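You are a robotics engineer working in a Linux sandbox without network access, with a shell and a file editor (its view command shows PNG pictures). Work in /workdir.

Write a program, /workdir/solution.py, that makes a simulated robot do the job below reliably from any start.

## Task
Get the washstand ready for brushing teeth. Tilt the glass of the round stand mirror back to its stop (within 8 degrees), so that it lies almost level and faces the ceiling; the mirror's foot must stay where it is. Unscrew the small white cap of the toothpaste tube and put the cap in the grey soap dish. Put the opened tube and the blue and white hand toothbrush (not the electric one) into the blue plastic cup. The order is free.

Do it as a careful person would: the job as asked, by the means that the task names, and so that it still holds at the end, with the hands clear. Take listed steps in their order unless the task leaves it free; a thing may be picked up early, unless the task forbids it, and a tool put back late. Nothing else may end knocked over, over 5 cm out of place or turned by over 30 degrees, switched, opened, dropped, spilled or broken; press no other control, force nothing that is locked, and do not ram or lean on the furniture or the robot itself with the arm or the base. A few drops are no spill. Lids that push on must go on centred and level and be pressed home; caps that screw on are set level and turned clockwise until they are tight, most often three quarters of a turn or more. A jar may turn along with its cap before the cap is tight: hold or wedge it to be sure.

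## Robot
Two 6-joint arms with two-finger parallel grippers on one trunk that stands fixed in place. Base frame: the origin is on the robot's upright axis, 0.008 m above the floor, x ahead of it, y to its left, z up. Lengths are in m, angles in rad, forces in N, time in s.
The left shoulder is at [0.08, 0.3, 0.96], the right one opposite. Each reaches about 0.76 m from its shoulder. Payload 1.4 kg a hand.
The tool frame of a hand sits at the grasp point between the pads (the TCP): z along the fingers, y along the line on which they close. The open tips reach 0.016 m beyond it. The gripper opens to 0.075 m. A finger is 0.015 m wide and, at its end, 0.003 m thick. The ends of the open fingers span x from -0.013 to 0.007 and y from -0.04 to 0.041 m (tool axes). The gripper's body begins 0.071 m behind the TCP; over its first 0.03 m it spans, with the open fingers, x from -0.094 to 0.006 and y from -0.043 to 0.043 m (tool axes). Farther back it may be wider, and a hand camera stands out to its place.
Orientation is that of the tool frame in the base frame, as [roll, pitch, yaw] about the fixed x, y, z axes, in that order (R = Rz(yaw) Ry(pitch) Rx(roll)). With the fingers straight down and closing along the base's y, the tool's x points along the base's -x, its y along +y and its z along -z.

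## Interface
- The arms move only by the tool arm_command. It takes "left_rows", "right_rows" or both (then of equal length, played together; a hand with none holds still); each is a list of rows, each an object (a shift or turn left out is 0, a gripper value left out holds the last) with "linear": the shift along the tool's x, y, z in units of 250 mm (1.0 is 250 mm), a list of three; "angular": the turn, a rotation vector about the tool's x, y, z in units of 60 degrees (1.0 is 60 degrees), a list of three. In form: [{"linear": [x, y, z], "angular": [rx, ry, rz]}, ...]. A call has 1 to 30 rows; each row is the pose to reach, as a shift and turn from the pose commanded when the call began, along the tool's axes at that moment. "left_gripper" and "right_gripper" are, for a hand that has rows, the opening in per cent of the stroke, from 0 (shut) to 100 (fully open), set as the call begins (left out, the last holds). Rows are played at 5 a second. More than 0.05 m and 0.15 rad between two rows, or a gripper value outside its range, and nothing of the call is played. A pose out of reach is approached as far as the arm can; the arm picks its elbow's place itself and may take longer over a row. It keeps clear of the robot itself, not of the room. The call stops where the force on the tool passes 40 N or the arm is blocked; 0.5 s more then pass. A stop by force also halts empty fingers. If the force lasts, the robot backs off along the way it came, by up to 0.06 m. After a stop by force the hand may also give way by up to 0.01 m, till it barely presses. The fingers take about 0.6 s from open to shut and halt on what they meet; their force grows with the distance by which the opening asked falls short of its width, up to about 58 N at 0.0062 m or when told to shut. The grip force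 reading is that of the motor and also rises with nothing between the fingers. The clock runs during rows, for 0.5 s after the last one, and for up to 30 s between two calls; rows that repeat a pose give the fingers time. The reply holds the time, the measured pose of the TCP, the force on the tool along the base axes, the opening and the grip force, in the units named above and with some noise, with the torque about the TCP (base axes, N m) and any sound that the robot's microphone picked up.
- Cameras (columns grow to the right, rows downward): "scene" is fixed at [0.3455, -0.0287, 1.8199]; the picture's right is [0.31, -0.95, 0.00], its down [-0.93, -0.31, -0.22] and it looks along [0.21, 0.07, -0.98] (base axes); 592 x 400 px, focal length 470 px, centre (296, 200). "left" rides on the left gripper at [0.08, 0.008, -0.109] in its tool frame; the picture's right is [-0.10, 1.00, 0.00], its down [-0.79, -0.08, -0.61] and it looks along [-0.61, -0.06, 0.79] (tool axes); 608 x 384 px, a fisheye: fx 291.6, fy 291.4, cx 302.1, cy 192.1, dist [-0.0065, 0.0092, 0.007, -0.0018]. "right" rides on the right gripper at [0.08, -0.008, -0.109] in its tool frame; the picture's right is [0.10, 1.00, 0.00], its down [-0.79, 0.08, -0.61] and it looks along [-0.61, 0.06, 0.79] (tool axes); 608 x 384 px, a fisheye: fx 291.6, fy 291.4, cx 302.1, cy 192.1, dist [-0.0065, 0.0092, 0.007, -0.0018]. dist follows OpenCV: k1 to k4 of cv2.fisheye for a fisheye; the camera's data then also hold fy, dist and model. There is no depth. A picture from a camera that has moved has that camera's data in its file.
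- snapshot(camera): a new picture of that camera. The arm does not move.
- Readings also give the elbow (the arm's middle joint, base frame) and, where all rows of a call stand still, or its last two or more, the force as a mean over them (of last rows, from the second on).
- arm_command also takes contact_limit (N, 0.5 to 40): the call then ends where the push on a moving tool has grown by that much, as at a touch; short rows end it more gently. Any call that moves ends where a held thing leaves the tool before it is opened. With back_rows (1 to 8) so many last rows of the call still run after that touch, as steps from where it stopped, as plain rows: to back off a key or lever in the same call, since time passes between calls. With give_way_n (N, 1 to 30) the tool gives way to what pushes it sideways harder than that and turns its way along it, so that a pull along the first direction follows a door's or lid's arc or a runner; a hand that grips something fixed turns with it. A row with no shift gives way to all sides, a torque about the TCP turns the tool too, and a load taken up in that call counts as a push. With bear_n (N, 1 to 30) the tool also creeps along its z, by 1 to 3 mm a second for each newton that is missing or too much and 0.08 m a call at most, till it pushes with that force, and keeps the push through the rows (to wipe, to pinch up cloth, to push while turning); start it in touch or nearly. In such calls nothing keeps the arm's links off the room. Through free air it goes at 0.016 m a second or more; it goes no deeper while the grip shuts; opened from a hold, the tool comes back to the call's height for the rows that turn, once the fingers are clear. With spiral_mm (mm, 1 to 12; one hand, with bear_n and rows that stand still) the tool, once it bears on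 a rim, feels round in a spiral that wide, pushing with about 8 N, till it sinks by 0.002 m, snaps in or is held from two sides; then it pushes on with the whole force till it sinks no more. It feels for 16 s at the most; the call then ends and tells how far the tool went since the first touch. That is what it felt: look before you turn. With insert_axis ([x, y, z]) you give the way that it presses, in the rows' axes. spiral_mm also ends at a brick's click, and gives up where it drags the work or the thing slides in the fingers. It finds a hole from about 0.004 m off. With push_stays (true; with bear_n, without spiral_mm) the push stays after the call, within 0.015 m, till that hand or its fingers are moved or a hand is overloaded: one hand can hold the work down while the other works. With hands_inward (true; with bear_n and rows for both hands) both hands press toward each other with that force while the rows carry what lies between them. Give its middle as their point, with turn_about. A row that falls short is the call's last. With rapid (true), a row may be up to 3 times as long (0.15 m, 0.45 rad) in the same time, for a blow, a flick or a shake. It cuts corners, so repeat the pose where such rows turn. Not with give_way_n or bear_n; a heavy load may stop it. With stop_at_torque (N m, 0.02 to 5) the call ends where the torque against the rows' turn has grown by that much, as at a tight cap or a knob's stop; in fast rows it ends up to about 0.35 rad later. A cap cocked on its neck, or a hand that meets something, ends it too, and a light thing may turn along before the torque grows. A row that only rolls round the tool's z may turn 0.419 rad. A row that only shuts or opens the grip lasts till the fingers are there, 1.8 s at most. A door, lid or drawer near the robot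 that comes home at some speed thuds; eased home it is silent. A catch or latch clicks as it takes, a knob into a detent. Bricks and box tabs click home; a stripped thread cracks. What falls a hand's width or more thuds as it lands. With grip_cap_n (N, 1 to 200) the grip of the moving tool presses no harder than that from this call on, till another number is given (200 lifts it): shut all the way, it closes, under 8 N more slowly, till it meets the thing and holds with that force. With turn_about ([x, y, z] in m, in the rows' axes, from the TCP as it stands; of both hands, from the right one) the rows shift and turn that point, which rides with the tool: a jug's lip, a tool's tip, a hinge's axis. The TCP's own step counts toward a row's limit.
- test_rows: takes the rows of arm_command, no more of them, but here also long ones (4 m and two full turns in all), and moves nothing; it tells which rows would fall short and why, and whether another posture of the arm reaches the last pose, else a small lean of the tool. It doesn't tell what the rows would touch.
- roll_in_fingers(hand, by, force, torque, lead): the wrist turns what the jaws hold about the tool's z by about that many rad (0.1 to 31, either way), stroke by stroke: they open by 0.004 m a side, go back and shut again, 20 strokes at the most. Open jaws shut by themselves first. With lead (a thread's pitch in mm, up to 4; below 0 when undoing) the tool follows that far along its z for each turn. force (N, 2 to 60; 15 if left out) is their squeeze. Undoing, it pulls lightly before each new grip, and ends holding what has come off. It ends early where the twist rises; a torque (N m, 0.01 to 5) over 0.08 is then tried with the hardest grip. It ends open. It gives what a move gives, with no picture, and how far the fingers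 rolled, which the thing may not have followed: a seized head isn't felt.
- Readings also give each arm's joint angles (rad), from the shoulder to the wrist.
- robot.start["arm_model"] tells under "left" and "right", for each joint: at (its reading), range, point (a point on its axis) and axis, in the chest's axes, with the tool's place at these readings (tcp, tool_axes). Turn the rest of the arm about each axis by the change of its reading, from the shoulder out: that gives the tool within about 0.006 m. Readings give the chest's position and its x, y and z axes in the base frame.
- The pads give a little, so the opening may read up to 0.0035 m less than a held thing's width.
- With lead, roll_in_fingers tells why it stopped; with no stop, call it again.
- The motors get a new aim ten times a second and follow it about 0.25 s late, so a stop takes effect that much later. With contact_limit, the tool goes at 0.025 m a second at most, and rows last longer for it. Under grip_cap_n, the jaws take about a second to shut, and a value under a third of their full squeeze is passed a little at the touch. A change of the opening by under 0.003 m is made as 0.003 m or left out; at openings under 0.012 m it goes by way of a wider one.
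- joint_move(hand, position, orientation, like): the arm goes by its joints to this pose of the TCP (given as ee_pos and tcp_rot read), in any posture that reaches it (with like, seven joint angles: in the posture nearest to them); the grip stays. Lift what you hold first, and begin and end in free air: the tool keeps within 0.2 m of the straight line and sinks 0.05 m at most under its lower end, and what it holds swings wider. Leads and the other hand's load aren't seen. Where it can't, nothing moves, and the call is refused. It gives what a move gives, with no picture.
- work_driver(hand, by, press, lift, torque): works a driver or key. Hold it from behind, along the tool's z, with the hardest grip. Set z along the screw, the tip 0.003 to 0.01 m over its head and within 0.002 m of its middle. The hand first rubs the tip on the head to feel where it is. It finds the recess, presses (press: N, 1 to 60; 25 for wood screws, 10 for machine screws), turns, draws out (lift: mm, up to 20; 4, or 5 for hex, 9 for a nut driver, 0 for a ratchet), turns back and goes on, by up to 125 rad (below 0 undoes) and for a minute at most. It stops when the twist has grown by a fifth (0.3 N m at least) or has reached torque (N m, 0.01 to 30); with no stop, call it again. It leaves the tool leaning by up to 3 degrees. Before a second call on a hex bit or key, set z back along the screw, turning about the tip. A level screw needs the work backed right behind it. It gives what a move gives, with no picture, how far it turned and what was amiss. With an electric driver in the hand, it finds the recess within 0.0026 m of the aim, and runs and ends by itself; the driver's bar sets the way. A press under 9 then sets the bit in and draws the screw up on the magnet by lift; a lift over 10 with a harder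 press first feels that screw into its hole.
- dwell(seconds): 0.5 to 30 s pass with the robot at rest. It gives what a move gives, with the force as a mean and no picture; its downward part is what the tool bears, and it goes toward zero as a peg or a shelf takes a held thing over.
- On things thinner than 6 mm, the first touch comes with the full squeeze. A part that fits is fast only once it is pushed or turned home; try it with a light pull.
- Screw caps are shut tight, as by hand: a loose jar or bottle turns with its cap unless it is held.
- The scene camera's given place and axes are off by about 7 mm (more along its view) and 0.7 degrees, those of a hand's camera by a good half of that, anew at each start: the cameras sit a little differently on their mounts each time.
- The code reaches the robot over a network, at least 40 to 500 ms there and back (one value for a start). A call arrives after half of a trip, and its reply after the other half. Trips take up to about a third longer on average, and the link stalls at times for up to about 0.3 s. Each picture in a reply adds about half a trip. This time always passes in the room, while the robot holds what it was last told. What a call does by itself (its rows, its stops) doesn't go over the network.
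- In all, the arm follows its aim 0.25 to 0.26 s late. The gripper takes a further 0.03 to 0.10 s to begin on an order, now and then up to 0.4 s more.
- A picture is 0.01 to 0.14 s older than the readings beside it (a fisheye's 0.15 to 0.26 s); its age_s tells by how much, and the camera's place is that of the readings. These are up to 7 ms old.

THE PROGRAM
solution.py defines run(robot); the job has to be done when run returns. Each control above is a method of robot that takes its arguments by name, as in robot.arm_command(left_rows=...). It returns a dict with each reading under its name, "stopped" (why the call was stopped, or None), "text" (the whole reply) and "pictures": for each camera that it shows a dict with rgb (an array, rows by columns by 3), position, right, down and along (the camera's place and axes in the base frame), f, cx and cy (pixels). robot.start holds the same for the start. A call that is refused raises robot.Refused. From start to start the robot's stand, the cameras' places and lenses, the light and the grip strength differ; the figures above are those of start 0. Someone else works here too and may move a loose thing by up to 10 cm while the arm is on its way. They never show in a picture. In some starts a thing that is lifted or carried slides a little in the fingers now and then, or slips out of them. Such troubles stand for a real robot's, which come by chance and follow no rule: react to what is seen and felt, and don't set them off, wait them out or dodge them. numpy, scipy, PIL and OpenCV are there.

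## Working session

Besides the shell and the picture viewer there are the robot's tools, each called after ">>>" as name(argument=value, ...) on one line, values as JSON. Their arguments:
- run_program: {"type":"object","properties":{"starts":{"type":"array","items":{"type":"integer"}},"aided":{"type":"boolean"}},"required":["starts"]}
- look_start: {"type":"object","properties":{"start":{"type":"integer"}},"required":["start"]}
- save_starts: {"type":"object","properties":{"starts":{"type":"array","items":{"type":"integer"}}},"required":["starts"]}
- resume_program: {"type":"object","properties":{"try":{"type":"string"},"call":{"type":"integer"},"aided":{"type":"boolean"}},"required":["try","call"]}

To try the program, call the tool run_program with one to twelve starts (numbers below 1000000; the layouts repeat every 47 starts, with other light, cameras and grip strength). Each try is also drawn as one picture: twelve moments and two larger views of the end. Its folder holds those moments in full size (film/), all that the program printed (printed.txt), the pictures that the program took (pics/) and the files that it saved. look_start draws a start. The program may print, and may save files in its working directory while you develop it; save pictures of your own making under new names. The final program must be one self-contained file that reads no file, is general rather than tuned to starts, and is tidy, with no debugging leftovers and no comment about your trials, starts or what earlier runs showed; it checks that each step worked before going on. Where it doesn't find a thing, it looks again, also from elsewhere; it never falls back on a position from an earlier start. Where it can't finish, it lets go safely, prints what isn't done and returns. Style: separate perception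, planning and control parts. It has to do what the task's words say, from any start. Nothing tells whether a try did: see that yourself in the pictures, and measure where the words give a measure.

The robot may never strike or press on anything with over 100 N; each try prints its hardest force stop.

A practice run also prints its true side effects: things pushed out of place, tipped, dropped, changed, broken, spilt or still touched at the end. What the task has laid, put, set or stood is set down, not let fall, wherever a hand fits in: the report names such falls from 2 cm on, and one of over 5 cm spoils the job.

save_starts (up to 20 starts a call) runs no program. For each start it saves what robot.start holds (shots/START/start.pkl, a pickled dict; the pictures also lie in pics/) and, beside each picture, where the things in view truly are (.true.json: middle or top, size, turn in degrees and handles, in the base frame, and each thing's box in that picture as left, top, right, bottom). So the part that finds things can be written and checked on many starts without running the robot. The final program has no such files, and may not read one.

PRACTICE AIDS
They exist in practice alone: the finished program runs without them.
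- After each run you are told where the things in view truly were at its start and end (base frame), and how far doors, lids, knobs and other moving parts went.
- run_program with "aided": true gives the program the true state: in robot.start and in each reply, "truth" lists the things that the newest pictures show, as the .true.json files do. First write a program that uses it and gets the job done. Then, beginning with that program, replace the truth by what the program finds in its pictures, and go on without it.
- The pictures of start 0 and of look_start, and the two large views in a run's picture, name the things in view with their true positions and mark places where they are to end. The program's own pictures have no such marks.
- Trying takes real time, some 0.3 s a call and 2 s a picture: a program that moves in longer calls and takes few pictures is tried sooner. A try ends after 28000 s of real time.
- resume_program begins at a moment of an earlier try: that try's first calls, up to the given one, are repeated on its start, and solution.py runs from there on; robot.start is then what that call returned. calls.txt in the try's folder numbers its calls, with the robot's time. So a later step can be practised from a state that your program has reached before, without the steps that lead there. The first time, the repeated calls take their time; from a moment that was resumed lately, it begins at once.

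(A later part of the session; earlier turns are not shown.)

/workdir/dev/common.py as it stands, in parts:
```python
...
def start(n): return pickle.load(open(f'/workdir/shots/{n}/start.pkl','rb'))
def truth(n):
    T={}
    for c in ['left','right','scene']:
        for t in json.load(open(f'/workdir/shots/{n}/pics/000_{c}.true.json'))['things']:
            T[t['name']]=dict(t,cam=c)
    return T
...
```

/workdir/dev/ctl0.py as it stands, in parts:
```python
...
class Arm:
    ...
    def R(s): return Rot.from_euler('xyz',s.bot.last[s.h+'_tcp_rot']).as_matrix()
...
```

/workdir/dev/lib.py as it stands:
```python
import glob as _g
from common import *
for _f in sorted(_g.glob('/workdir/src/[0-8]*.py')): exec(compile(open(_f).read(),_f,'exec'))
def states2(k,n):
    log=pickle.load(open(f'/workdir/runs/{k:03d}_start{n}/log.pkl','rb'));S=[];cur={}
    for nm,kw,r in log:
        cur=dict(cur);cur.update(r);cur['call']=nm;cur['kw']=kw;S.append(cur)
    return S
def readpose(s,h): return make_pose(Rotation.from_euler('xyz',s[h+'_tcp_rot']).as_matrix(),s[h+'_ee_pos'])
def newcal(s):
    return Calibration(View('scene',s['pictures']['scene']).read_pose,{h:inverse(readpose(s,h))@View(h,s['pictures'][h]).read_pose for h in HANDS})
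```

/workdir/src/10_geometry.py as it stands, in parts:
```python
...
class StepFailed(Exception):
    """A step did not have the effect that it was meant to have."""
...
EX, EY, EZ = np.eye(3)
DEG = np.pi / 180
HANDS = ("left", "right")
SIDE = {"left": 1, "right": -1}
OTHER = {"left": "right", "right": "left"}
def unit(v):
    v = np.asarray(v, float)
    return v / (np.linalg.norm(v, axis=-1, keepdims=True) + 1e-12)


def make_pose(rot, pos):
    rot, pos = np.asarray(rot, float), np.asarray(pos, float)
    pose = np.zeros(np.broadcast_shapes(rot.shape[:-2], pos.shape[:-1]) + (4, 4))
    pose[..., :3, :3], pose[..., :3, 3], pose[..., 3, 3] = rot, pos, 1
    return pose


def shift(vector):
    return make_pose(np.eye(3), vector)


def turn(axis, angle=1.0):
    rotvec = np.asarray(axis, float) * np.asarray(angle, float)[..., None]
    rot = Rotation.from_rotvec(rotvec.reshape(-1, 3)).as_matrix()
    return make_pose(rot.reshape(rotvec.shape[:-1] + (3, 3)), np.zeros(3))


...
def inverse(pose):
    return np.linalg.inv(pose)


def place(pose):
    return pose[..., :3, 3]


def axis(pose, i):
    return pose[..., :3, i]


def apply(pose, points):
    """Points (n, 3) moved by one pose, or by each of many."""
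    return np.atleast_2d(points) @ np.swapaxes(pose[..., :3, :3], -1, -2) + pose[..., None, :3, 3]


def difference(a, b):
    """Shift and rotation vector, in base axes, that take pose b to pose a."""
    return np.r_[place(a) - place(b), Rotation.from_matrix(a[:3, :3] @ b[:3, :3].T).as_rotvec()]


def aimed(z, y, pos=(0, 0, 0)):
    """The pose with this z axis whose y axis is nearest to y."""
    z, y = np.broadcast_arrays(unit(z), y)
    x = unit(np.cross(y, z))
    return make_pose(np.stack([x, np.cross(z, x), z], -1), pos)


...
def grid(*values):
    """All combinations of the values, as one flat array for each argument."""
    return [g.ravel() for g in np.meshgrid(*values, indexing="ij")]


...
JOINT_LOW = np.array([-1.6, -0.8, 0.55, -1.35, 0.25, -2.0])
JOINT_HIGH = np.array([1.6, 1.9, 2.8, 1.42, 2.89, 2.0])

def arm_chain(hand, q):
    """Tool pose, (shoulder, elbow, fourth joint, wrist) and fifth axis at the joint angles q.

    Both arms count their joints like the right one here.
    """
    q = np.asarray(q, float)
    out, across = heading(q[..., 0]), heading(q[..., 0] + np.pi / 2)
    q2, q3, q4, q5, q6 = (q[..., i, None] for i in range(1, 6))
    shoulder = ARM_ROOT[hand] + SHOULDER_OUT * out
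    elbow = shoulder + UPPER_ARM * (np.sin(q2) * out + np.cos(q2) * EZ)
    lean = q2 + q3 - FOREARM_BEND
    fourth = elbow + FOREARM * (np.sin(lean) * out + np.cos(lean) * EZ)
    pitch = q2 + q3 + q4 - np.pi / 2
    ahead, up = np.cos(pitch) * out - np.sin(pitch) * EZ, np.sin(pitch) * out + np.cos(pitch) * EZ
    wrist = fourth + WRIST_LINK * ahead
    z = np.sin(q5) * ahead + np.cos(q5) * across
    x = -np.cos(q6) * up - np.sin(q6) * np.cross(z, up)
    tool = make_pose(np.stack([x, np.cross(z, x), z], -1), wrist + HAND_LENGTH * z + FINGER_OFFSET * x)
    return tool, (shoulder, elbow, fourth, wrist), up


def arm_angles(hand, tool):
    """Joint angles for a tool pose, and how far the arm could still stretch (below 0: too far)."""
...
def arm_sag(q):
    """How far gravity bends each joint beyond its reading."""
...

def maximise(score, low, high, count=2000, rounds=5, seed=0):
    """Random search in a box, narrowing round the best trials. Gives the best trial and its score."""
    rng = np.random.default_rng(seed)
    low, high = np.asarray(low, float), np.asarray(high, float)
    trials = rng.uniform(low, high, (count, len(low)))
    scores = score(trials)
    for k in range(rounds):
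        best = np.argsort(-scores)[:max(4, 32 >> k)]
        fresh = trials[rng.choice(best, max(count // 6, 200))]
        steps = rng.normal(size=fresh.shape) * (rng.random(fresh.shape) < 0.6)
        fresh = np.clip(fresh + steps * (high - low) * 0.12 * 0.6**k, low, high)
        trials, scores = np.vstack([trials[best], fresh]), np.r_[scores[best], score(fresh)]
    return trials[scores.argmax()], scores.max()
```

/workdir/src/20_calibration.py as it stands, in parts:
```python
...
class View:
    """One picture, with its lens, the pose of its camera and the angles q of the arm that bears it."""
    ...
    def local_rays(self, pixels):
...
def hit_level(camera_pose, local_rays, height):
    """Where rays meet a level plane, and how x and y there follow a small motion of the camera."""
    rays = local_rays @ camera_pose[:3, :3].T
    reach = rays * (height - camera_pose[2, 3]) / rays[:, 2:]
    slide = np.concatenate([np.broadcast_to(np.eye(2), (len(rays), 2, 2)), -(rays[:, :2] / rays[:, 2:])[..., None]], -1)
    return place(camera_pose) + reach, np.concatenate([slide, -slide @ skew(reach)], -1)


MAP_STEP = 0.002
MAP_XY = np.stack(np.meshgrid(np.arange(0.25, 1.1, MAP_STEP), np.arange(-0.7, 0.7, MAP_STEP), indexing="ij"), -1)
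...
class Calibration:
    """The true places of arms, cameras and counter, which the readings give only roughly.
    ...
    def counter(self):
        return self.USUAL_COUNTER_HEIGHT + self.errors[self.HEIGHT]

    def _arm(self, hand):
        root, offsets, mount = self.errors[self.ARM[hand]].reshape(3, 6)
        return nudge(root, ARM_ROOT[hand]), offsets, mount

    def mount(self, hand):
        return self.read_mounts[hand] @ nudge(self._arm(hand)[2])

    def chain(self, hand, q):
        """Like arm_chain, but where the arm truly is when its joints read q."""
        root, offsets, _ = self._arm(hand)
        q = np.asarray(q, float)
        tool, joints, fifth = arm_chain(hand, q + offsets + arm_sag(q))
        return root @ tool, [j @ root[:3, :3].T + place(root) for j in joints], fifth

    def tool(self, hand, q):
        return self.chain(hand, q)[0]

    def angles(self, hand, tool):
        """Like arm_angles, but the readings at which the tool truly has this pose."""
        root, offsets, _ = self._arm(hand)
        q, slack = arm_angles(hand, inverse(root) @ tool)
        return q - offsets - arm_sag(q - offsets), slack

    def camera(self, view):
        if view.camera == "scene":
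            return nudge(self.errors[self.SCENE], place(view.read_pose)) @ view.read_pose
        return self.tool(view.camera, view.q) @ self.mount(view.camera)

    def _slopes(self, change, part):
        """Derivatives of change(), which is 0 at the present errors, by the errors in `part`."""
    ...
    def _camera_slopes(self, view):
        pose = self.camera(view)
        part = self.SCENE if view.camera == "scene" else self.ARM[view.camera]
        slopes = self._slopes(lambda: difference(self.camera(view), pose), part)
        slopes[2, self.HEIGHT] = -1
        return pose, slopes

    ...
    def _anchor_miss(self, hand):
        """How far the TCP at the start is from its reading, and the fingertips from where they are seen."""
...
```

```bash
cd /workdir; python3 - <<'E'
p='src/10_geometry.py';s=open(p).read()
s=s.replace("2.8, 1.42, 2.89","2.8, 1.52, 2.89")
open(p,'w').write(s)
p='src/20_calibration.py';s=open(p).read()
i=s.index('    def chain(');j=s.index('    def angles(')
s=s[:i]+'''    def tool(self, hand, q):
        """Where the tool truly is when the joints read q."""
        root, offsets, _ = self._arm(hand)
        return root @ arm_chain(hand, q + offsets + arm_sag(q))[0]

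'''+s[j:]
open(p,'w').write(s)
p='src/10_geometry.py';s=open(p).read()
s=s.replace('"""Tool pose, (shoulder, elbow, fourth joint, wrist) and fifth axis at the joint angles q.','"""The tool\'s pose and the places of the elbow and the fourth joint at the joint angles q.').replace("return tool, (shoulder, elbow, fourth, wrist), up","return tool, elbow, fourth")
open(p,'w').write(s)
E
cat > src/15_things.py <<'E'
# ======================================================================================
# Geometry: the shapes of the hands and the things
# ======================================================================================
# Shapes are sets of balls, rows of (x, y, z, radius). The x axis of the tube runs from its crimp
# to its nozzle and its y axis along the crimp; that of the cap from its open end to its top;
# that of the brush from the end of its handle to its head, with the bristles along z.
# Cup, dish and mirror have their origins on the counter; the mirror's glass tilts about y.

TUBE_SHOULDER, TUBE_LENGTH, TUBE_RADIUS, CRIMP_HALF_WIDTH = 0.144, 0.158, 0.0105, 0.0185
CAP_SEAT, CAP_LENGTH, CAP_RADIUS = 0.149, 0.017, 0.009
BRUSH_LENGTH, BRUSH_RADIUS = 0.19, 0.005
CUP_HEIGHT, CUP_FOOT_RADIUS, CUP_RIM_RADIUS, CUP_FLOOR = 0.1, 0.028, 0.0365, 0.004
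DISH_HALF, DISH_CORNER, DISH_HEIGHT, DISH_FLOOR = np.array([0.0625, 0.045]), 0.025, 0.024, 0.008
MIRROR_FOOT_RADIUS, MIRROR_PIVOT, MIRROR_RADIUS, MIRROR_STOP = 0.056, 0.118, 0.07, 80 * DEG
STROKE, TIP_REACH, PAD_MIDDLE = 0.075, 0.016, -0.002


def tube_section(along):
    """Half width and half thickness of the tube at that distance from its crimp."""
    part = np.clip(np.asarray(along) / TUBE_SHOULDER, 0, 1)
    return CRIMP_HALF_WIDTH + (TUBE_RADIUS - CRIMP_HALF_WIDTH) * part, 0.001 + (TUBE_RADIUS - 0.001) * part**0.6


def tube_balls():
    along, side = grid(np.linspace(0.003, TUBE_SHOULDER - 0.005, 12), [-1, 1])
    width, thickness = tube_section(along)
    body = np.c_[along, side * (width - thickness), 0 * along, thickness]
    return np.vstack([body, [[0.003, 0, 0, 0.003], [0.02, 0, 0, 0.005], [TUBE_LENGTH - 0.005, 0, 0, 0.006]]])


SHAPES = {"tube": tube_balls(),
          "cap": np.array([[CAP_LENGTH / 2, 0, 0, 0.011]]),
          "brush": np.array([[x, 0, 0, 0.006] for x in np.linspace(0.006, BRUSH_LENGTH - 0.006, 20)]
                            + [[0.175, 0, 0.005, 0.01]])}
FINGER = np.array([(x, r, z, r) for z, r, xs in (
    (0.014, 0.002, (0.003, -0.006)), (0.004, 0.004, (0.001, -0.008, -0.016)), (-0.008, 0.006, (-0.001, -0.014, -0.027)),
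    (-0.022, 0.009, (-0.003, -0.02, -0.038)), (-0.042, 0.016, (-0.009, -0.035, -0.06))) for x in xs])
PALM = np.array([(x, y, -0.068, 0.021) for x in (-0.012, -0.046, -0.08) for y in (-0.044, -0.015, 0.015, 0.044)]
                + [(-0.044, 0, -0.095, 0.035), (-0.044, 0, -0.125, 0.035), (-0.044, 0, -0.166, 0.055),
                   (0.082, 0, -0.116, 0.028), (0.05, 0, -0.12, 0.016), (0.02, 0, -0.12, 0.016)])


def moved_balls(pose, balls):
    centres = apply(pose, balls[:, :3])
    return np.concatenate([centres, np.broadcast_to(balls[:, 3:], centres.shape[:-1] + (1,))], -1)


def finger_balls(tool, width):
    finger = FINGER + [0, width / 2, 0, 0]
    return moved_balls(tool, np.vstack([finger, finger * [1, -1, 1, 1]]))


def limb_balls(hand, tool):
    """The forearm, the wrist, the gripper's body and its camera."""
    _, elbow, fourth = arm_chain(hand, arm_angles(hand, tool)[0])
    centres = np.stack([elbow + part * (fourth - elbow) for part in np.linspace(0, 1, 6)], -2)
    forearm = np.concatenate([centres, np.full(centres.shape[:-1] + (1,), 0.052)], -1)
    return np.concatenate([moved_balls(tool, PALM), forearm], -2)


def arm_balls(hand, tool, width):
    return np.concatenate([finger_balls(tool, width), limb_balls(hand, tool)], -2)


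def gap(some, others):
    """The distance between two sets of balls."""
    a, b = some.astype(np.float32), np.swapaxes(others, -1, -2).astype(np.float32)
    square = (a[..., :3]**2).sum(-1, keepdims=True) + (b[..., :3, :]**2).sum(-2, keepdims=True)
    distance = np.sqrt(np.abs(square - 2 * a[..., :3] @ b[..., :3, :]))
    return ((distance - b[..., 3:, :]).min(-1) - a[..., 3]).min(-1)


def dish_outline_distance(xy):
    """How far points in the dish's frame lie outside its rim, seen from above."""
    corner = np.abs(xy) - DISH_HALF + DISH_CORNER
    return np.linalg.norm(np.maximum(corner, 0), axis=-1) + np.minimum(corner.max(-1), 0) - DISH_CORNER


class Washstand:
    """What is known of the counter and the things on it."""

    def __init__(self, counter):
        self.counter = counter
        self.poses = {}
        self.mirror_tilt = 0.0
        self.edge_distances = np.full(MAP_XY.shape[:2], 1, np.float32)

    def _distance(self, name, points):
        local = (points - place(self.poses[name])) @ self.poses[name][:3, :3]
        radius, height = np.hypot(local[..., 0], local[..., 1]), local[..., 2]
        if name == "cup":
            wall = np.interp(height, [0, CUP_HEIGHT], [CUP_FOOT_RADIUS, CUP_RIM_RADIUS]) - 0.001
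            return np.hypot(radius - wall, np.maximum(height - CUP_HEIGHT, 0)) - 0.001
        if name == "dish":
            outside = dish_outline_distance(local[..., :2]) + 0.004
            return np.hypot(outside, np.maximum(height - DISH_HEIGHT + 0.004, 0)) - 0.004
        above = height - MIRROR_PIVOT - 0.01 - MIRROR_RADIUS * np.cos(self.mirror_tilt)
        return np.maximum(radius - MIRROR_RADIUS - 0.012, above)

    def clearance(self, balls, skip=()):
        """The distance of the balls from the counter and from all things but those to skip."""
        gaps = [np.ones(balls.shape[:-2])]
        if "counter" not in skip:
            gaps.append((balls[..., 2] - balls[..., 3]).min(-1) - self.counter)
        for name in set(self.poses) - set(skip):
            if name in SHAPES:
                gaps.append(gap(balls, moved_balls(self.poses[name], SHAPES[name])))
            else:
                gaps.append((self._distance(name, balls[..., :3]) - balls[..., 3]).min(-1))
        return np.min(gaps, 0)

    def inside_edge(self, points):
        """How far points lie inside the counter's edge, seen from above."""
        cells = np.rint((points[..., :2] - MAP_XY[0, 0]) / MAP_STEP).astype(int)
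        cells = np.clip(cells, 0, np.array(MAP_XY.shape[:2]) - 1)
        return self.edge_distances[cells[..., 0], cells[..., 1]]


E
cat > src/60_control.py <<'E'
# ======================================================================================
# Control: makes the soft arms go where the plans say
# ======================================================================================

def read_tool(reply, hand):
    return make_pose(Rotation.from_euler("xyz", reply[f"{hand}_tcp_rot"]).as_matrix(), reply[f"{hand}_ee_pos"])


class Arm:
    """The state of one arm. Each joint trails its command, on the side that it last came from."""

    FRICTION_LAG = np.array([0.003, 0.0105, 0.0065, 0.0055, 0.006, 0.0045])
    GEAR_PLAY = np.array([0.0023, 0.0008, 0.0003, 0.0003, 0.0007, 0.0007])

    def __init__(self, hand, calibration, reply):
        self.hand, self.calibration = hand, calibration
        self.update(reply)
        self.commanded = self.read_pose
        self.sense, self.trim = np.zeros(6), np.zeros(6)
        self.goal_q = self.q
        self.load, self.hold = None, None

    def update(self, reply):
        self.read_pose = read_tool(reply, self.hand)
        self.width = reply[f"{self.hand}_gripper_width"]

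    def angles_at(self, read_pose):
        return arm_angles(self.hand, read_pose)[0] - self.sense * self.GEAR_PLAY

    @property
    def q(self):
        return self.angles_at(self.read_pose)

    @property
    def tool(self):
        return self.calibration.tool(self.hand, self.q)

    @property
    def goal(self):
        return self.calibration.tool(self.hand, self.goal_q)

    def command_for(self, q):
        """The pose to command next so that the joints come to rest at q."""
        self.sense = np.clip(self.sense + (q - self.goal_q) / 0.001, -1, 1)
        self.goal_q = q
        return arm_chain(self.hand, q + self.sense * (self.FRICTION_LAG + self.GEAR_PLAY) + self.trim)[0]

    def corrected_command(self):
        """The pose to command next so that the joints make up for what they missed."""
        miss = self.goal_q - self.q
        miss[np.abs(miss) < 0.0015] = 0
        reverses = miss * self.sense < 0
        self.trim = np.clip(np.where(reverses, self.trim / 2, self.trim + miss), -0.03, 0.03)
        self.sense = np.where(miss == 0, self.sense, np.sign(miss))
        return self.command_for(self.goal_q)

    def row(self, pose):
        step = inverse(self.commanded) @ pose
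        return {"linear": (place(step) / 0.25).tolist(),
                "angular": (Rotation.from_matrix(step[:3, :3]).as_rotvec() / (60 * DEG)).tolist()}


def paced(path, speed):
    """Poses along a finely sampled path, one for each row, with a gentle start and end."""
    steps = np.array([difference(b, a) for a, b in zip(path, path[1:])]).reshape(-1, 2, 3)
    limits = [0.2 * speed, min(0.11, 1.2 * speed)]
    progress = np.r_[0, np.cumsum((np.linalg.norm(steps, axis=-1) / limits).max(1))]
    count = int(progress[-1]) + 3
    pace = np.minimum(1, np.minimum(np.arange(count) + 1, count - np.arange(count)) / 3)
    while pace.sum() < progress[-1]:
        pace = np.insert(pace, len(pace) // 2, 1)
    picks = np.searchsorted(progress, np.cumsum(pace) / pace.sum() * progress[-1])
    return path[np.r_[np.minimum(picks[:-1], len(path) - 1), -1]]


class Driver:
    """Moves the arms and the fingers and takes the pictures."""

    FAST, CARRY, SLOW = 0.18, 0.1, 0.035

    def __init__(self, robot):
        self.robot = robot
        views = {camera: View(camera, picture) for camera, picture in robot.start["pictures"].items()}
        self.calibration = Calibration({hand: read_tool(robot.start, hand) for hand in HANDS}, views)
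        self.arms = {hand: Arm(hand, self.calibration, robot.start) for hand in HANDS}

    def _call(self, control, **arguments):
        try:
            reply = getattr(self.robot, control)(**arguments)
        except self.robot.Refused as refusal:
            raise StepFailed(f"{control} was refused: {refusal}") from refusal
        for hand, arm in self.arms.items():
            if f"{hand}_ee_pos" in reply:
                arm.update(reply)
        return reply

    def look(self, camera):
        view = View(camera, self._call("snapshot", camera=camera)["pictures"][camera])
        if camera in self.arms:
            view.q = self.arms[camera].angles_at(view.read_pose @ inverse(self.calibration.read_mounts[camera]))
        view.pose = self.calibration.camera(view)
        return view

    def wait(self, seconds):
        self._call("dwell", seconds=seconds)

    def relax(self, hand):
        """Commands the pose that the arm has, after a call that left the commanded one unknown."""
        arm = self.arms[hand]
        arm.goal_q, arm.commanded, arm.trim = arm.q, arm.read_pose, np.zeros(6)
        self._call("joint_move", hand=hand, position=place(arm.commanded).tolist(),
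                   orientation=Rotation.from_matrix(arm.commanded[:3, :3]).as_euler("xyz").tolist())

    def _play(self, commands, **options):
        length = max(map(len, commands.values()))
        commands = {hand: poses + poses[-1:] * (length - len(poses)) for hand, poses in commands.items()}
        for first in range(0, length, 30):
            part = {hand: poses[first:first + 30] for hand, poses in commands.items()}
            rows = {f"{hand}_rows": [self.arms[hand].row(pose) for pose in poses] for hand, poses in part.items()}
            reply = self._call("arm_command", **rows, **options)
            for hand, poses in part.items():
                self.arms[hand].commanded = poses[-1]
            if reply["stopped"]:
                for hand in part:
                    self.relax(hand)
                raise StepFailed(f"a move was stopped: {reply['stopped']}")

    def follow(self, paths, speed):
        """Takes each hand along its finely sampled path of true tool poses."""
        commands = {}
        for hand, path in paths.items():
            arm = self.arms[hand]
            commands[hand] = []
            for q in self.calibration.angles(hand, paced(path, speed))[0]:
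                arm.trim = arm.trim * np.exp(-np.abs(q - arm.goal_q).max() / 0.2)
                commands[hand].append(arm.command_for(q))
        self._play(commands)

    def straight(self, hand, goal, speed=SLOW):
        self.follow({hand: straight_path(self.arms[hand].goal, goal)}, speed)

    def settle(self, hand, tolerance=0.001):
        """Corrects the command until the TCP is at its goal."""
        arm = self.arms[hand]
        for _ in range(5):
            miss = difference(arm.goal, arm.tool)
            if np.linalg.norm(miss[:3]) < tolerance and np.linalg.norm(miss[3:]) < 1.5 * DEG:
                return
            self._play({hand: [arm.corrected_command()] * 2})

    def open(self, hand, width=STROKE):
        self._play({hand: [self.arms[hand].commanded] * 3}, **{f"{hand}_gripper": min(100.0, 100 * width / STROKE)})

    def grip(self, hand, force):
        """Shuts the fingers with that force and gives the width of what they hold."""
        arm = self.arms[hand]
        for rows in (7, 2, 2, 2, 2, 2):
            before = arm.width
            self._play({hand: [arm.commanded] * rows}, grip_cap_n=force, **{f"{hand}_gripper": 0})
            if abs(arm.width - before) < 0.0005:
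                break
        return arm.width


E
cat > src/50_planning.py <<'E'
# ======================================================================================
# Planning: grips, poses and paths that the arms can reach without touching anything
# ======================================================================================

REST = {hand: aimed([1, 0, -0.8], EY, [0.38, 0.42 * SIDE[hand], 1.12]) for hand in HANDS}
APPROACH = 0.05
IMPOSSIBLE = 100


def backed_off(tool, distance=APPROACH):
    return tool @ shift(-distance * EZ)


def straight_path(start, goal):
    part = np.linspace(0, 1, 200)
    change = difference(goal, start)
    return make_pose(turn(change[3:], part)[:, :3, :3] @ start[:3, :3], place(start) + part[:, None] * change[:3])


def joint_path(hand, start, goal, bulges=np.zeros(12), count=400):
    """Tool poses on a line in joint space that bulges out in its first and its second half."""
    part = np.linspace(0, 1, count)[:, None]
    first, last = arm_angles(hand, start)[0], arm_angles(hand, goal)[0]
    early, late = bulges[..., None, :6], bulges[..., None, 6:]
    return arm_chain(hand, first + part * (last - first) + 4 * part * (1 - part) * (early + part * (late - early)))[0]


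def side_grip(along, tilt, roll, camera_side, depth):
    """A tool pose in the frame of a long thing, with the fingers closing across it.

    The hand's camera is toward the thing's far end where camera_side is above 0, else toward
    its origin. A tilt above 0 leans the hand toward its camera's side. The thing's axis passes
    the pads `depth` beyond the TCP.
    """
    along, depth = np.asarray(along)[..., None], np.asarray(depth)[..., None]
    upright = aimed(-EZ, np.where(np.asarray(camera_side)[..., None] > 0, -EY, EY))
    return shift(along * EX) @ turn(EX, roll) @ upright @ turn(EY, -tilt) @ shift(-PAD_MIDDLE * EX - depth * EZ)


def cap_grip(roll):
    """A tool pose in the tube's frame that holds the cap from its top, on the tool's own axis."""
    return shift((CAP_SEAT + 0.002 + TIP_REACH) * EX) @ turn(EX, roll) @ aimed(-EX, EY)


def rating(*margins):
    """One score for several margins, each scaled so that 0 is the least and 1 is ample."""
    margins = np.array(np.broadcast_arrays(*margins))
    return (np.sqrt(np.clip(margins, 0, 1)) + 10 * np.minimum(margins, 0)).sum(0) - IMPOSSIBLE * (margins < 0).any(0)


def best_plan(score, ranges, what, count=2000):
    low, high = np.transpose(ranges)
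    for seed in range(3):
        choice, value = maximise(score, low, high, count, seed=seed)
        if value > -IMPOSSIBLE / 2:
            return choice
    raise StepFailed(f"no way was found {what}")


class Planner:
    """Plans for the arms as they stand and the washstand as it was last seen; moves nothing."""

    def __init__(self, calibration, arms, washstand):
        self.calibration, self.arms, self.washstand = calibration, arms, washstand

    def reach(self, hand, *tools):
        """The margin to the arm's full stretch and its joints' limits, both as read and in truth."""
        margins = []
        for tool in tools:
            for q, slack in (arm_angles(hand, tool), self.calibration.angles(hand, tool)):
                margins += [(slack - 0.012) / 0.03, np.minimum(q - JOINT_LOW, JOINT_HIGH - q).min(-1) / 0.2]
        return np.min(margins, 0)

    def _with_load(self, hand, tool):
        arm = self.arms[hand]
        balls = arm_balls(hand, tool, arm.width)
        if arm.load is None:
            return balls
        return np.concatenate([balls, moved_balls(tool @ arm.hold, SHAPES[arm.load])], -2)

    def _other_arm(self, hand):
        return self._with_load(OTHER[hand], self.arms[OTHER[hand]].tool)

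    def _room_for(self, hand, balls):
        return np.minimum(self.washstand.clearance(balls), gap(balls, self._other_arm(hand)))

    def route(self, hand, goal):
        """A free path to the goal; a load stays low and above the counter."""
        arm = self.arms[hand]
        count = 24
        at_ends = self._room_for(hand, self._with_load(hand, np.array([arm.goal, goal])))
        steps = np.arange(count)
        wanted = np.minimum(0.03, np.minimum(at_ends[0] + 0.004 * steps, at_ends[1] + 0.004 * steps[::-1]))
        needed = np.minimum(0.01, wanted - 0.008)

        def score(bulges):
            tools = joint_path(hand, arm.goal, goal, bulges, count)
            room = (self._room_for(hand, self._with_load(hand, tools)) - needed) / (wanted - needed)
            reach = self.reach(hand, tools)
            value = 3 * rating(room.min(1), 10 * (reach.min(1) - np.minimum(0, reach[:, [0, -1]].min(1))) + 1)
            if arm.load:
                load = apply(tools @ arm.hold, SHAPES[arm.load][:, :3].mean(0))[..., 0, :]
                value += 10 * np.minimum(self.washstand.inside_edge(load), 0.08).mean(1)
                value -= 4 * (load[..., 2].max(1) - load[:, [0, -1], 2].max(1))
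            return value - 0.5 * np.linalg.norm(bulges, axis=1)

        low, high = np.full(12, -0.6), np.full(12, 0.6)
        for size in (0.3, 1, 2):
            bulges, value = maximise(score, size * low, size * high, count=200, start=np.zeros(12))
            if value > -IMPOSSIBLE / 2:
                return joint_path(hand, arm.goal, goal, bulges)
        raise StepFailed(f"no free path was found for the {hand} hand")

    def pick(self, hand, name, grips, width, then=lambda grip: 0):
        """The tool pose that takes a long thing off the counter, with the fingertips just above it.

        grips holds the ranges of along, tilt and camera_side; then(grip) rates a grip's later use.
        """
        pose = self.washstand.poses[name]
        upright = np.arctan2(-pose[2, 1], pose[2, 2])

        def tools(along, tilt, camera_side, roll):
            tool = pose @ side_grip(along, tilt, upright + roll, camera_side, 0)
            tips = finger_balls(tool, width)
            spare = (tips[..., 2] - tips[..., 3]).min(-1) - self.washstand.counter - 0.001
            return shift(-spare[..., None] * EZ) @ tool

        def score(trials):
            along, tilt, _, roll = trials.T
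            tool = tools(*trials.T)
            way = np.array([tool, shift(APPROACH * EZ) @ tool])
            value = rating(self.reach(hand, *way), self._room_for(hand, limb_balls(hand, way)).min(0) / 0.02,
                           self.washstand.clearance(finger_balls(tool, width), ("counter", name)) / 0.01 + 0.3)
            return value + then(inverse(pose) @ tool) - 4 * roll**2 - 0.5 * tilt**2

        choice = best_plan(score, grips + [(-20 * DEG, 20 * DEG)], f"for the {hand} hand to pick up the {name}")
        return tools(*choice)

    def meeting(self, holder, grip, ranges, width):
        """Where to hold a load so that the other hand can take it by grip(*choice), and that grip."""
        taker, arm = OTHER[holder], self.arms[holder]
        middle = SHAPES[arm.load][:, :3].mean(0)
        now = arm.goal @ arm.hold

        def poses(x, y, height, yaw, pitch, roll):
            spot = np.stack([x, y, self.washstand.counter + height], -1)
            return shift(spot) @ turn(EZ, yaw) @ turn(EY, pitch) @ turn(EX, roll) @ shift(-middle)

        def score(trials):
            pose = poses(*trials.T[:6])
            holding, taking = pose @ inverse(arm.hold), pose @ grip(*trials.T[6:])
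            margins = np.zeros((6, len(trials)))
            margins[0] = self.reach(holder, holding, backed_off(holding))
            margins[1] = self.reach(taker, taking, backed_off(taking))
            hopeful = np.argsort(-np.minimum(margins[:2], 0).sum(0))[:600]
            margins[2:] = -5
            first = arm_balls(holder, np.array([holding, backed_off(holding)])[:, hopeful], arm.width + 0.02)
            second = arm_balls(taker, np.array([taking, backed_off(taking)])[:, hopeful], width)
            margins[2, hopeful] = (gap(first[[0, 0, 1]], second[[0, 1, 0]]).min(0) - 0.005) / 0.015
            margins[3, hopeful] = (self.washstand.clearance(first).min(0) - 0.015) / 0.025
            margins[4, hopeful] = (self.washstand.clearance(second).min(0) - 0.015) / 0.025
            margins[5] = self.washstand.inside_edge(apply(pose, middle)[:, 0]) / 0.1
            return rating(*margins) - 4 * trials[:, 2]

        where = [(0.4, 0.65), (-0.15, 0.15), (0.05, 0.25), (-np.pi, np.pi), (-1.2, 1.2), (-np.pi, np.pi)]
        choice = best_plan(score, where + ranges, f"to bring the {arm.load} to the {taker} hand", count=30000)
        return poses(*choice[:6]) @ inverse(arm.hold), grip(*choice[6:])


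E
python3 - <<'E'
p='/workdir/src/10_geometry.py';s=open(p).read()
s=s.replace("def maximise(score, low, high, count=2000, rounds=5, seed=0):","def maximise(score, low, high, count=2000, rounds=5, seed=0, start=None):").replace("    scores = score(trials)\n","    if start is not None:\n        trials[0] = start\n    scores = score(trials)\n")
open(p,'w').write(s)
E
cat > dev/tplan.py <<'E'
from lib import *
import time,types,sys
def true_poses(T):
    if isinstance(T,list):T={t['name']:t for t in T}
    P={}
    for k,n in(('cup','plastic cup'),('dish','soap dish'),('mirror','stand mirror')):
        if n in T:P[k]=shift([*T[n]['centre'][:2],T[n]['foot_top_z'][0]])@turn(EZ,(T[n]['yaw']+180)*DEG)
    c,k=np.array(T['toothpaste tube']['centre']),np.array(T['toothpaste tube cap']['centre']);x=unit(k-c);y=unit(np.cross(EZ,x))
    P['tube']=make_pose(np.c_[x,y,np.cross(x,y)],c-0.079*x)
    b=T['spare toothbrush'];P['brush']=shift(np.array(b['centre'])-[0,0,0.004])@turn(EZ,b['yaw']*DEG)@shift([-0.095,0,0])
    return P
class Ideal:
    def angles(s,h,t):return arm_angles(h,t)
def setup(n):
    P=true_poses(truth(n));W=Washstand(P['cup'][2,3]);W.poses=P
    W.edge_distances=((MAP_XY-place(P['mirror'])[:2])@axis(P['mirror'],0)[:2]+0.16).astype(np.float32);W.mirror_tilt=MIRROR_STOP
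    A={h:types.SimpleNamespace(tool=REST[h],goal=REST[h],width=0.075,load=None,hold=None) for h in HANDS}
    return Planner(Ideal(),A,W),A,W
_bp=best_plan
import lib
def bp(score,ranges,what,count=2000):
    t=time.time();c=_bp(score,ranges,what,count);print('  ',what[-28:],c.round(2),'%.2f %.1fs'%(score(c[None])[0],time.time()-t));return c
lib.best_plan=bp
if __name__=='__main__':
  for n in map(int,sys.argv[1:]):
    pl,A,W=setup(n);print(n,place(W.poses['tube']).round(2),place(W.poses['mirror']).round(2))
    def go(h,T,r=True):
        if r:t=time.time();pl.route(h,T);print('   route %.1fs'%(time.time()-t))
        A[h].tool=A[h].goal=T
    T=pl.pick('right','tube',[(0.12,0.125),(0,50*DEG),(1,1)],0.045);go('right',shift(APPROACH*EZ)@T)
    A['right'].load='tube';A['right'].hold=inverse(T)@W.poses.pop('tube');A['right'].width=0.023
    T,g=pl.meeting('right',lambda a,t,r,c:side_grip(a,t,np.sign(r)*np.pi/2,c,0),[(0.06,0.07),(-0.4,0.9),(-1,1),(-1,1)],0.04);go('right',T)
    P=T@A['right'].hold;go('left',backed_off(P@g));go('left',P@g,0);A['left'].load='tube';A['left'].hold=inverse(g);A['left'].width=0.014;A['right'].load=None
    pl.meeting('left',cap_grip,[(-np.pi,np.pi)],0.04)
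    pl.meeting('left',lambda a,t,r:side_grip(a,t,np.round(r)*np.pi/2,-1,0.003),[(0.12,0.125),(0.2,0.4),(-0.5,3.5)],0.045)
E
cd dev; python3 tplan.py 0 1 2 3
```

```text
0 [0.6  0.11 0.77] [0.6  0.3  0.77]
   ght hand to pick up the tube [0.12 0.79 1.   0.19] 2.55 0.2s
   route 1.5s
   ng the tube to the left hand [ 0.55  0.    0.07 -2.22  0.13 -0.77  0.06  0.15  0.38  1.  ] 5.73 0.7s
   route 1.8s
   route 1.3s
   g the tube to the right hand [ 0.56 -0.12  0.07 -2.28 -0.21 -0.74  2.65] 5.72 0.7s
   g the tube to the right hand [ 0.54 -0.13  0.11 -1.84  0.62 -0.17  0.12  0.21  0.46] 5.46 0.7s
1 [ 0.59 -0.02  0.77] [0.62 0.16 0.77]
   ght hand to pick up the tube [0.12 0.42 1.   0.08] 2.89 0.2s
   route 1.5s
   ng the tube to the left hand [ 0.53 -0.08  0.09 -2.22  0.29 -0.56  0.06 -0.16  0.11  0.67] 5.64 0.7s
   route 1.8s
   route 1.3s
   g the tube to the right hand [ 0.55 -0.15  0.1  -2.25 -0.25 -0.48 -2.5 ] 5.60 0.7s
   g the tube to the right hand [ 0.53 -0.1   0.1  -1.67  0.6  -0.06  0.12  0.29  0.5 ] 5.62 0.7s
2 [0.62 0.03 0.79] [0.6  0.22 0.79]
   ght hand to pick up the tube [0.12 0.81 1.   0.26] 2.41 0.2s
   route 1.5s
   ng the tube to the left hand [ 0.59 -0.15  0.08 -2.01  0.21 -0.51  0.06  0.67  0.25 -0.65] 5.67 0.7s
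   route 1.8s
   route 1.3s
   g the tube to the right hand [ 0.58 -0.15  0.09 -2.27 -0.24 -0.53  1.95] 5.63 0.7s
   g the tube to the right hand [ 0.57 -0.05  0.1  -0.42 -0.48 -1.98  0.12  0.22  1.62] 5.54 0.7s
3 [0.63 0.11 0.79] [0.62 0.3  0.78]
   ght hand to pick up the tube [0.12 0.83 1.   0.3 ] 2.29 0.2s
   route 1.4s
   ng the tube to the left hand [ 0.59  0.04  0.07 -2.45  0.09 -1.03  0.07  0.06  0.48  0.75] 5.74 0.7s
   route 1.9s
   route 1.6s
   g the tube to the right hand [ 0.57  0.01  0.07 -2.24 -0.32 -0.78 -1.26] 5.73 0.7s
   g the tube to the right hand [ 0.56 -0.15  0.13 -1.93  0.97 -0.18  0.12  0.25  0.13] 5.40 0.7s
```

```bash
cd /workdir/dev; cat > survey.py <<'E'
from lib import *
S=states2(5,2);cal=Calibration({h:readpose(S[0],h) for h in HANDS},{c:View(c,p) for c,p in S[0]['pictures'].items()})
rng=np.random.default_rng(0);h='right'
Q=rng.uniform([-0.3,-0.3,0.95,-0.8,0.5,-1.7],[0.9,1.2,2.4,1.25,2.7,1.7],(60000,6)).round(1);T=arm_chain(h,Q)[0];B=arm_balls(h,T,0.075)
def okk(B):return ((B[...,2]-B[...,3]).min(-1)>1.01)&((B[...,1]+B[...,3]).max(-1)<-0.04)
C=T@cal.mount(h);d=unit(axis(T,2)-0.3*axis(T,0));hit=place(C)+d*((0.78-C[:,2,3])/d[:,2])[:,None]
ok=okk(B)&(d[:,2]<-0.6)&(C[:,2,3]<1.17)&(hit[:,0]>0.55)&(hit[:,0]<0.78)&(hit[:,1]>-0.28)&(hit[:,1]<0.15)
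Q=Q[ok];C=C[ok];print(len(Q))
v=View(h,S[0]['pictures'][h]);px=np.stack(grid(np.arange(40,570,20),np.arange(10,260,20)),-1);rays=v.local_rays(px)
def slopes(q):v.q=q;return cal._camera_slopes(v)[1][:,25:43]
I=[]
for q,c in zip(Q,C):
    p,f=hit_level(c,rays,0.78);g=(p[:,0]>0.47)&(p[:,0]<0.85)&(abs(p[:,1])<0.45)&(np.linalg.norm(p-place(c),axis=1)<0.7)&((rays@c[2,:3])<0)
    J=f[g].reshape(-1,6);cov=inverse(J.T@J/0.002**2+1e-3*np.eye(6))+np.diag(cal.POSE_NOISE**2);s=slopes(q);I.append(s.T@inverse(cov)@s*(g.mean()>0.5))
I=np.array(I)
task=np.array([[0.5,1.0,1.1,0.5,1.0,0.5],[0.6,0.8,1.8,-0.3,0.8,1.0],[0.6,0.8,1.8,-0.3,1.0,-1.0],[0.1,0.7,1.6,-0.4,1.5,0],[0.3,1.1,1.0,0.3,1.5,0],[0.6,0.8,1.4,0.9,1.5,1.4]])
Tq=[]
for q in task:
    t=cal.tool(h,q);Tq.append(cal._slopes(lambda:difference(cal.tool(h,q),t)[:3],cal.ARM[h])[:,25:43])
Tq=np.vstack(Tq);cal.tip_rays[h]=np.zeros((2,3));m=cal._anchor_miss(h);A=cal._slopes(lambda:cal._anchor_miss(h)-m,cal.ARM[h])[:,25:43]
N0=np.diag(cal.ARM_DOUBT**-2)+A.T@A;sel=[]
for it in range(24):
    if len(sel)==8:sel.pop(0)
    c=np.einsum('ij,kjl,il->k',Tq,inverse(N0+I[sel].sum(0)+I),Tq);c[sel]=9;sel.append(c.argmin())
print(np.sqrt(c.min()/6)*1000)
qr=arm_angles(h,REST[h])[0];print(qr);R=np.vstack([Q[sel],qr]);D=np.zeros((9,9))
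for i in range(9):
  for j in range(9):
    B=arm_balls(h,arm_chain(h,np.linspace(R[i],R[j],20))[0],0.075);D[i,j]=np.abs(R[i]-R[j]).max()+300*max(0,1.008-(B[...,2]-B[...,3]).min())+300*max(0,(B[...,1]+B[...,3]).max()+0.035)
o=min(itertools.permutations(range(8)),key=lambda p:D[(8,)+p,p+(8,)].sum());print(R[list(o)].tolist())
for i,j in zip((8,)+o,o+(8,)):
    B=arm_balls(h,arm_chain(h,np.linspace(R[i],R[j],20))[0],0.075);print((B[...,2]-B[...,3]).min().round(3),(B[...,1]+B[...,3]).max().round(3),place(arm_chain(h,R[j])[0]),axis(arm_chain(h,R[j])[0],2))
E
python3 survey.py
```

```text
87
14.660500276428325
[-0.5038 -0.2341  1.6744  0.8707  1.1843 -0.3316]
[[-0.2, -0.1, 1.6, 1.2, 1.3, 0.6], [-0.2, 0.2, 1.4, 1.2, 1.3, 0.8], [0.1, 0.1, 1.4, 1.2, 1.5, 1.1], [0.7, -0.2, 1.7, 1.2, 2.1, 0.2], [0.7, -0.2, 1.6, 1.1, 1.8, -0.5], [-0.2, -0.1, 1.8, 0.8, 1.2, -1.5], [-0.1, 0.1, 1.5, 1.0, 1.3, -1.4], [-0.1, 0.5, 1.0, 1.1, 1.4, -1.1]]
1.046 -0.228 [ 0.3659 -0.2922  1.0786] [ 0.4567  0.1804 -0.8711]
1.017 -0.227 [ 0.4334 -0.2993  1.0485] [ 0.3695  0.198  -0.9079]
1.017 -0.129 [ 0.4229 -0.2125  1.077 ] [ 0.4171  0.1129 -0.9018]
1.043 -0.085 [ 0.3108 -0.1886  1.0768] [ 0.6074 -0.1485 -0.7804]
1.048 -0.051 [ 0.3318 -0.1473  1.1112] [ 0.5921  0.2017 -0.7802]
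1.016 -0.051 [ 0.4445 -0.3582  1.0525] [ 0.6187  0.2443 -0.7467]
1.016 -0.246 [ 0.4715 -0.3386  1.061 ] [ 0.5209  0.2166 -0.8257]
1.019 -0.246 [ 0.5522 -0.3598  1.049 ] [ 0.5224  0.1184 -0.8444]
1.019 -0.228 [ 0.38 -0.42  1.12] [ 0.7809 -0.     -0.6247]
```

```bash
cd /workdir/dev; python3 - <<'E'
s=open('survey.py').read()
s=s.replace("(60000,6)).round(1);T=arm_chain(h,Q)[0];B=arm_balls(h,T,0.075)","(1200000,6)).round(1);T=arm_chain(h,Q)[0]")
s=s.replace("ok=okk(B)&(d[:,2]<-0.6)&(C[:,2,3]<1.17)&(hit[:,0]>0.55)&(hit[:,0]<0.78)&(hit[:,1]>-0.28)&(hit[:,1]<0.15)","ok=(T[:,2,3]>1.0)&(d[:,2]<-0.5)&(C[:,2,3]<1.17)&(hit[:,0]>0.55)&(hit[:,0]<0.8)&(hit[:,1]>-0.3)&(hit[:,1]<0.2);ok[ok]=okk(arm_balls(h,T[ok],0.075))")
s=s.replace("(g.mean()>0.5)","(g.mean()>0.3)").replace("I=np.array(I)","I=np.array(I);print((I[:,0,0]>0).sum())")
open('survey.py','w').write(s)
E
python3 survey.py
```

```text
3008
1185
1.2759938342160255
[-0.5038 -0.2341  1.6744  0.8707  1.1843 -0.3316]
[[-0.3, 0.5, 1.2, 1.2, 0.7, 0.8], [0.3, 0.0, 1.9, 0.3, 1.1, 1.6], [-0.0, 0.1, 1.8, 0.5, 0.8, 0.9], [-0.3, 0.5, 1.1, 1.2, 1.1, 1.4], [0.4, 0.4, 1.0, 1.2, 1.7, 0.8], [0.6, 0.2, 1.5, 1.0, 2.2, 0.8], [0.5, 0.1, 1.3, 1.2, 1.8, 0.3], [0.3, 0.4, 1.3, 0.7, 1.2, -1.6]]
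1.011 -0.228 [ 0.4905 -0.2788  1.0598] [ 0.3733  0.6851 -0.6255]
1.011 -0.043 [ 0.4422 -0.0618  1.0836] [ 0.5543  0.6463 -0.5245]
1.014 -0.043 [ 0.4518 -0.1595  1.0569] [ 0.4845  0.6967 -0.529 ]
1.014 -0.128 [ 0.5274 -0.3252  1.0511] [ 0.4193  0.3451 -0.8397]
1.019 -0.058 [ 0.4734 -0.1145  1.0799] [ 0.521   0.0804 -0.8497]
1.011 -0.045 [ 0.4247 -0.1381  1.0283] [ 0.6175 -0.2906 -0.7309]
1.011 -0.045 [ 0.3921 -0.1472  1.0971] [ 0.5495  0.0413 -0.8345]
1.012 -0.052 [ 0.5701 -0.1221  1.0513] [ 0.4944  0.5322 -0.6873]
1.012 -0.062 [ 0.38 -0.42  1.12] [ 0.7809 -0.     -0.6247]
```

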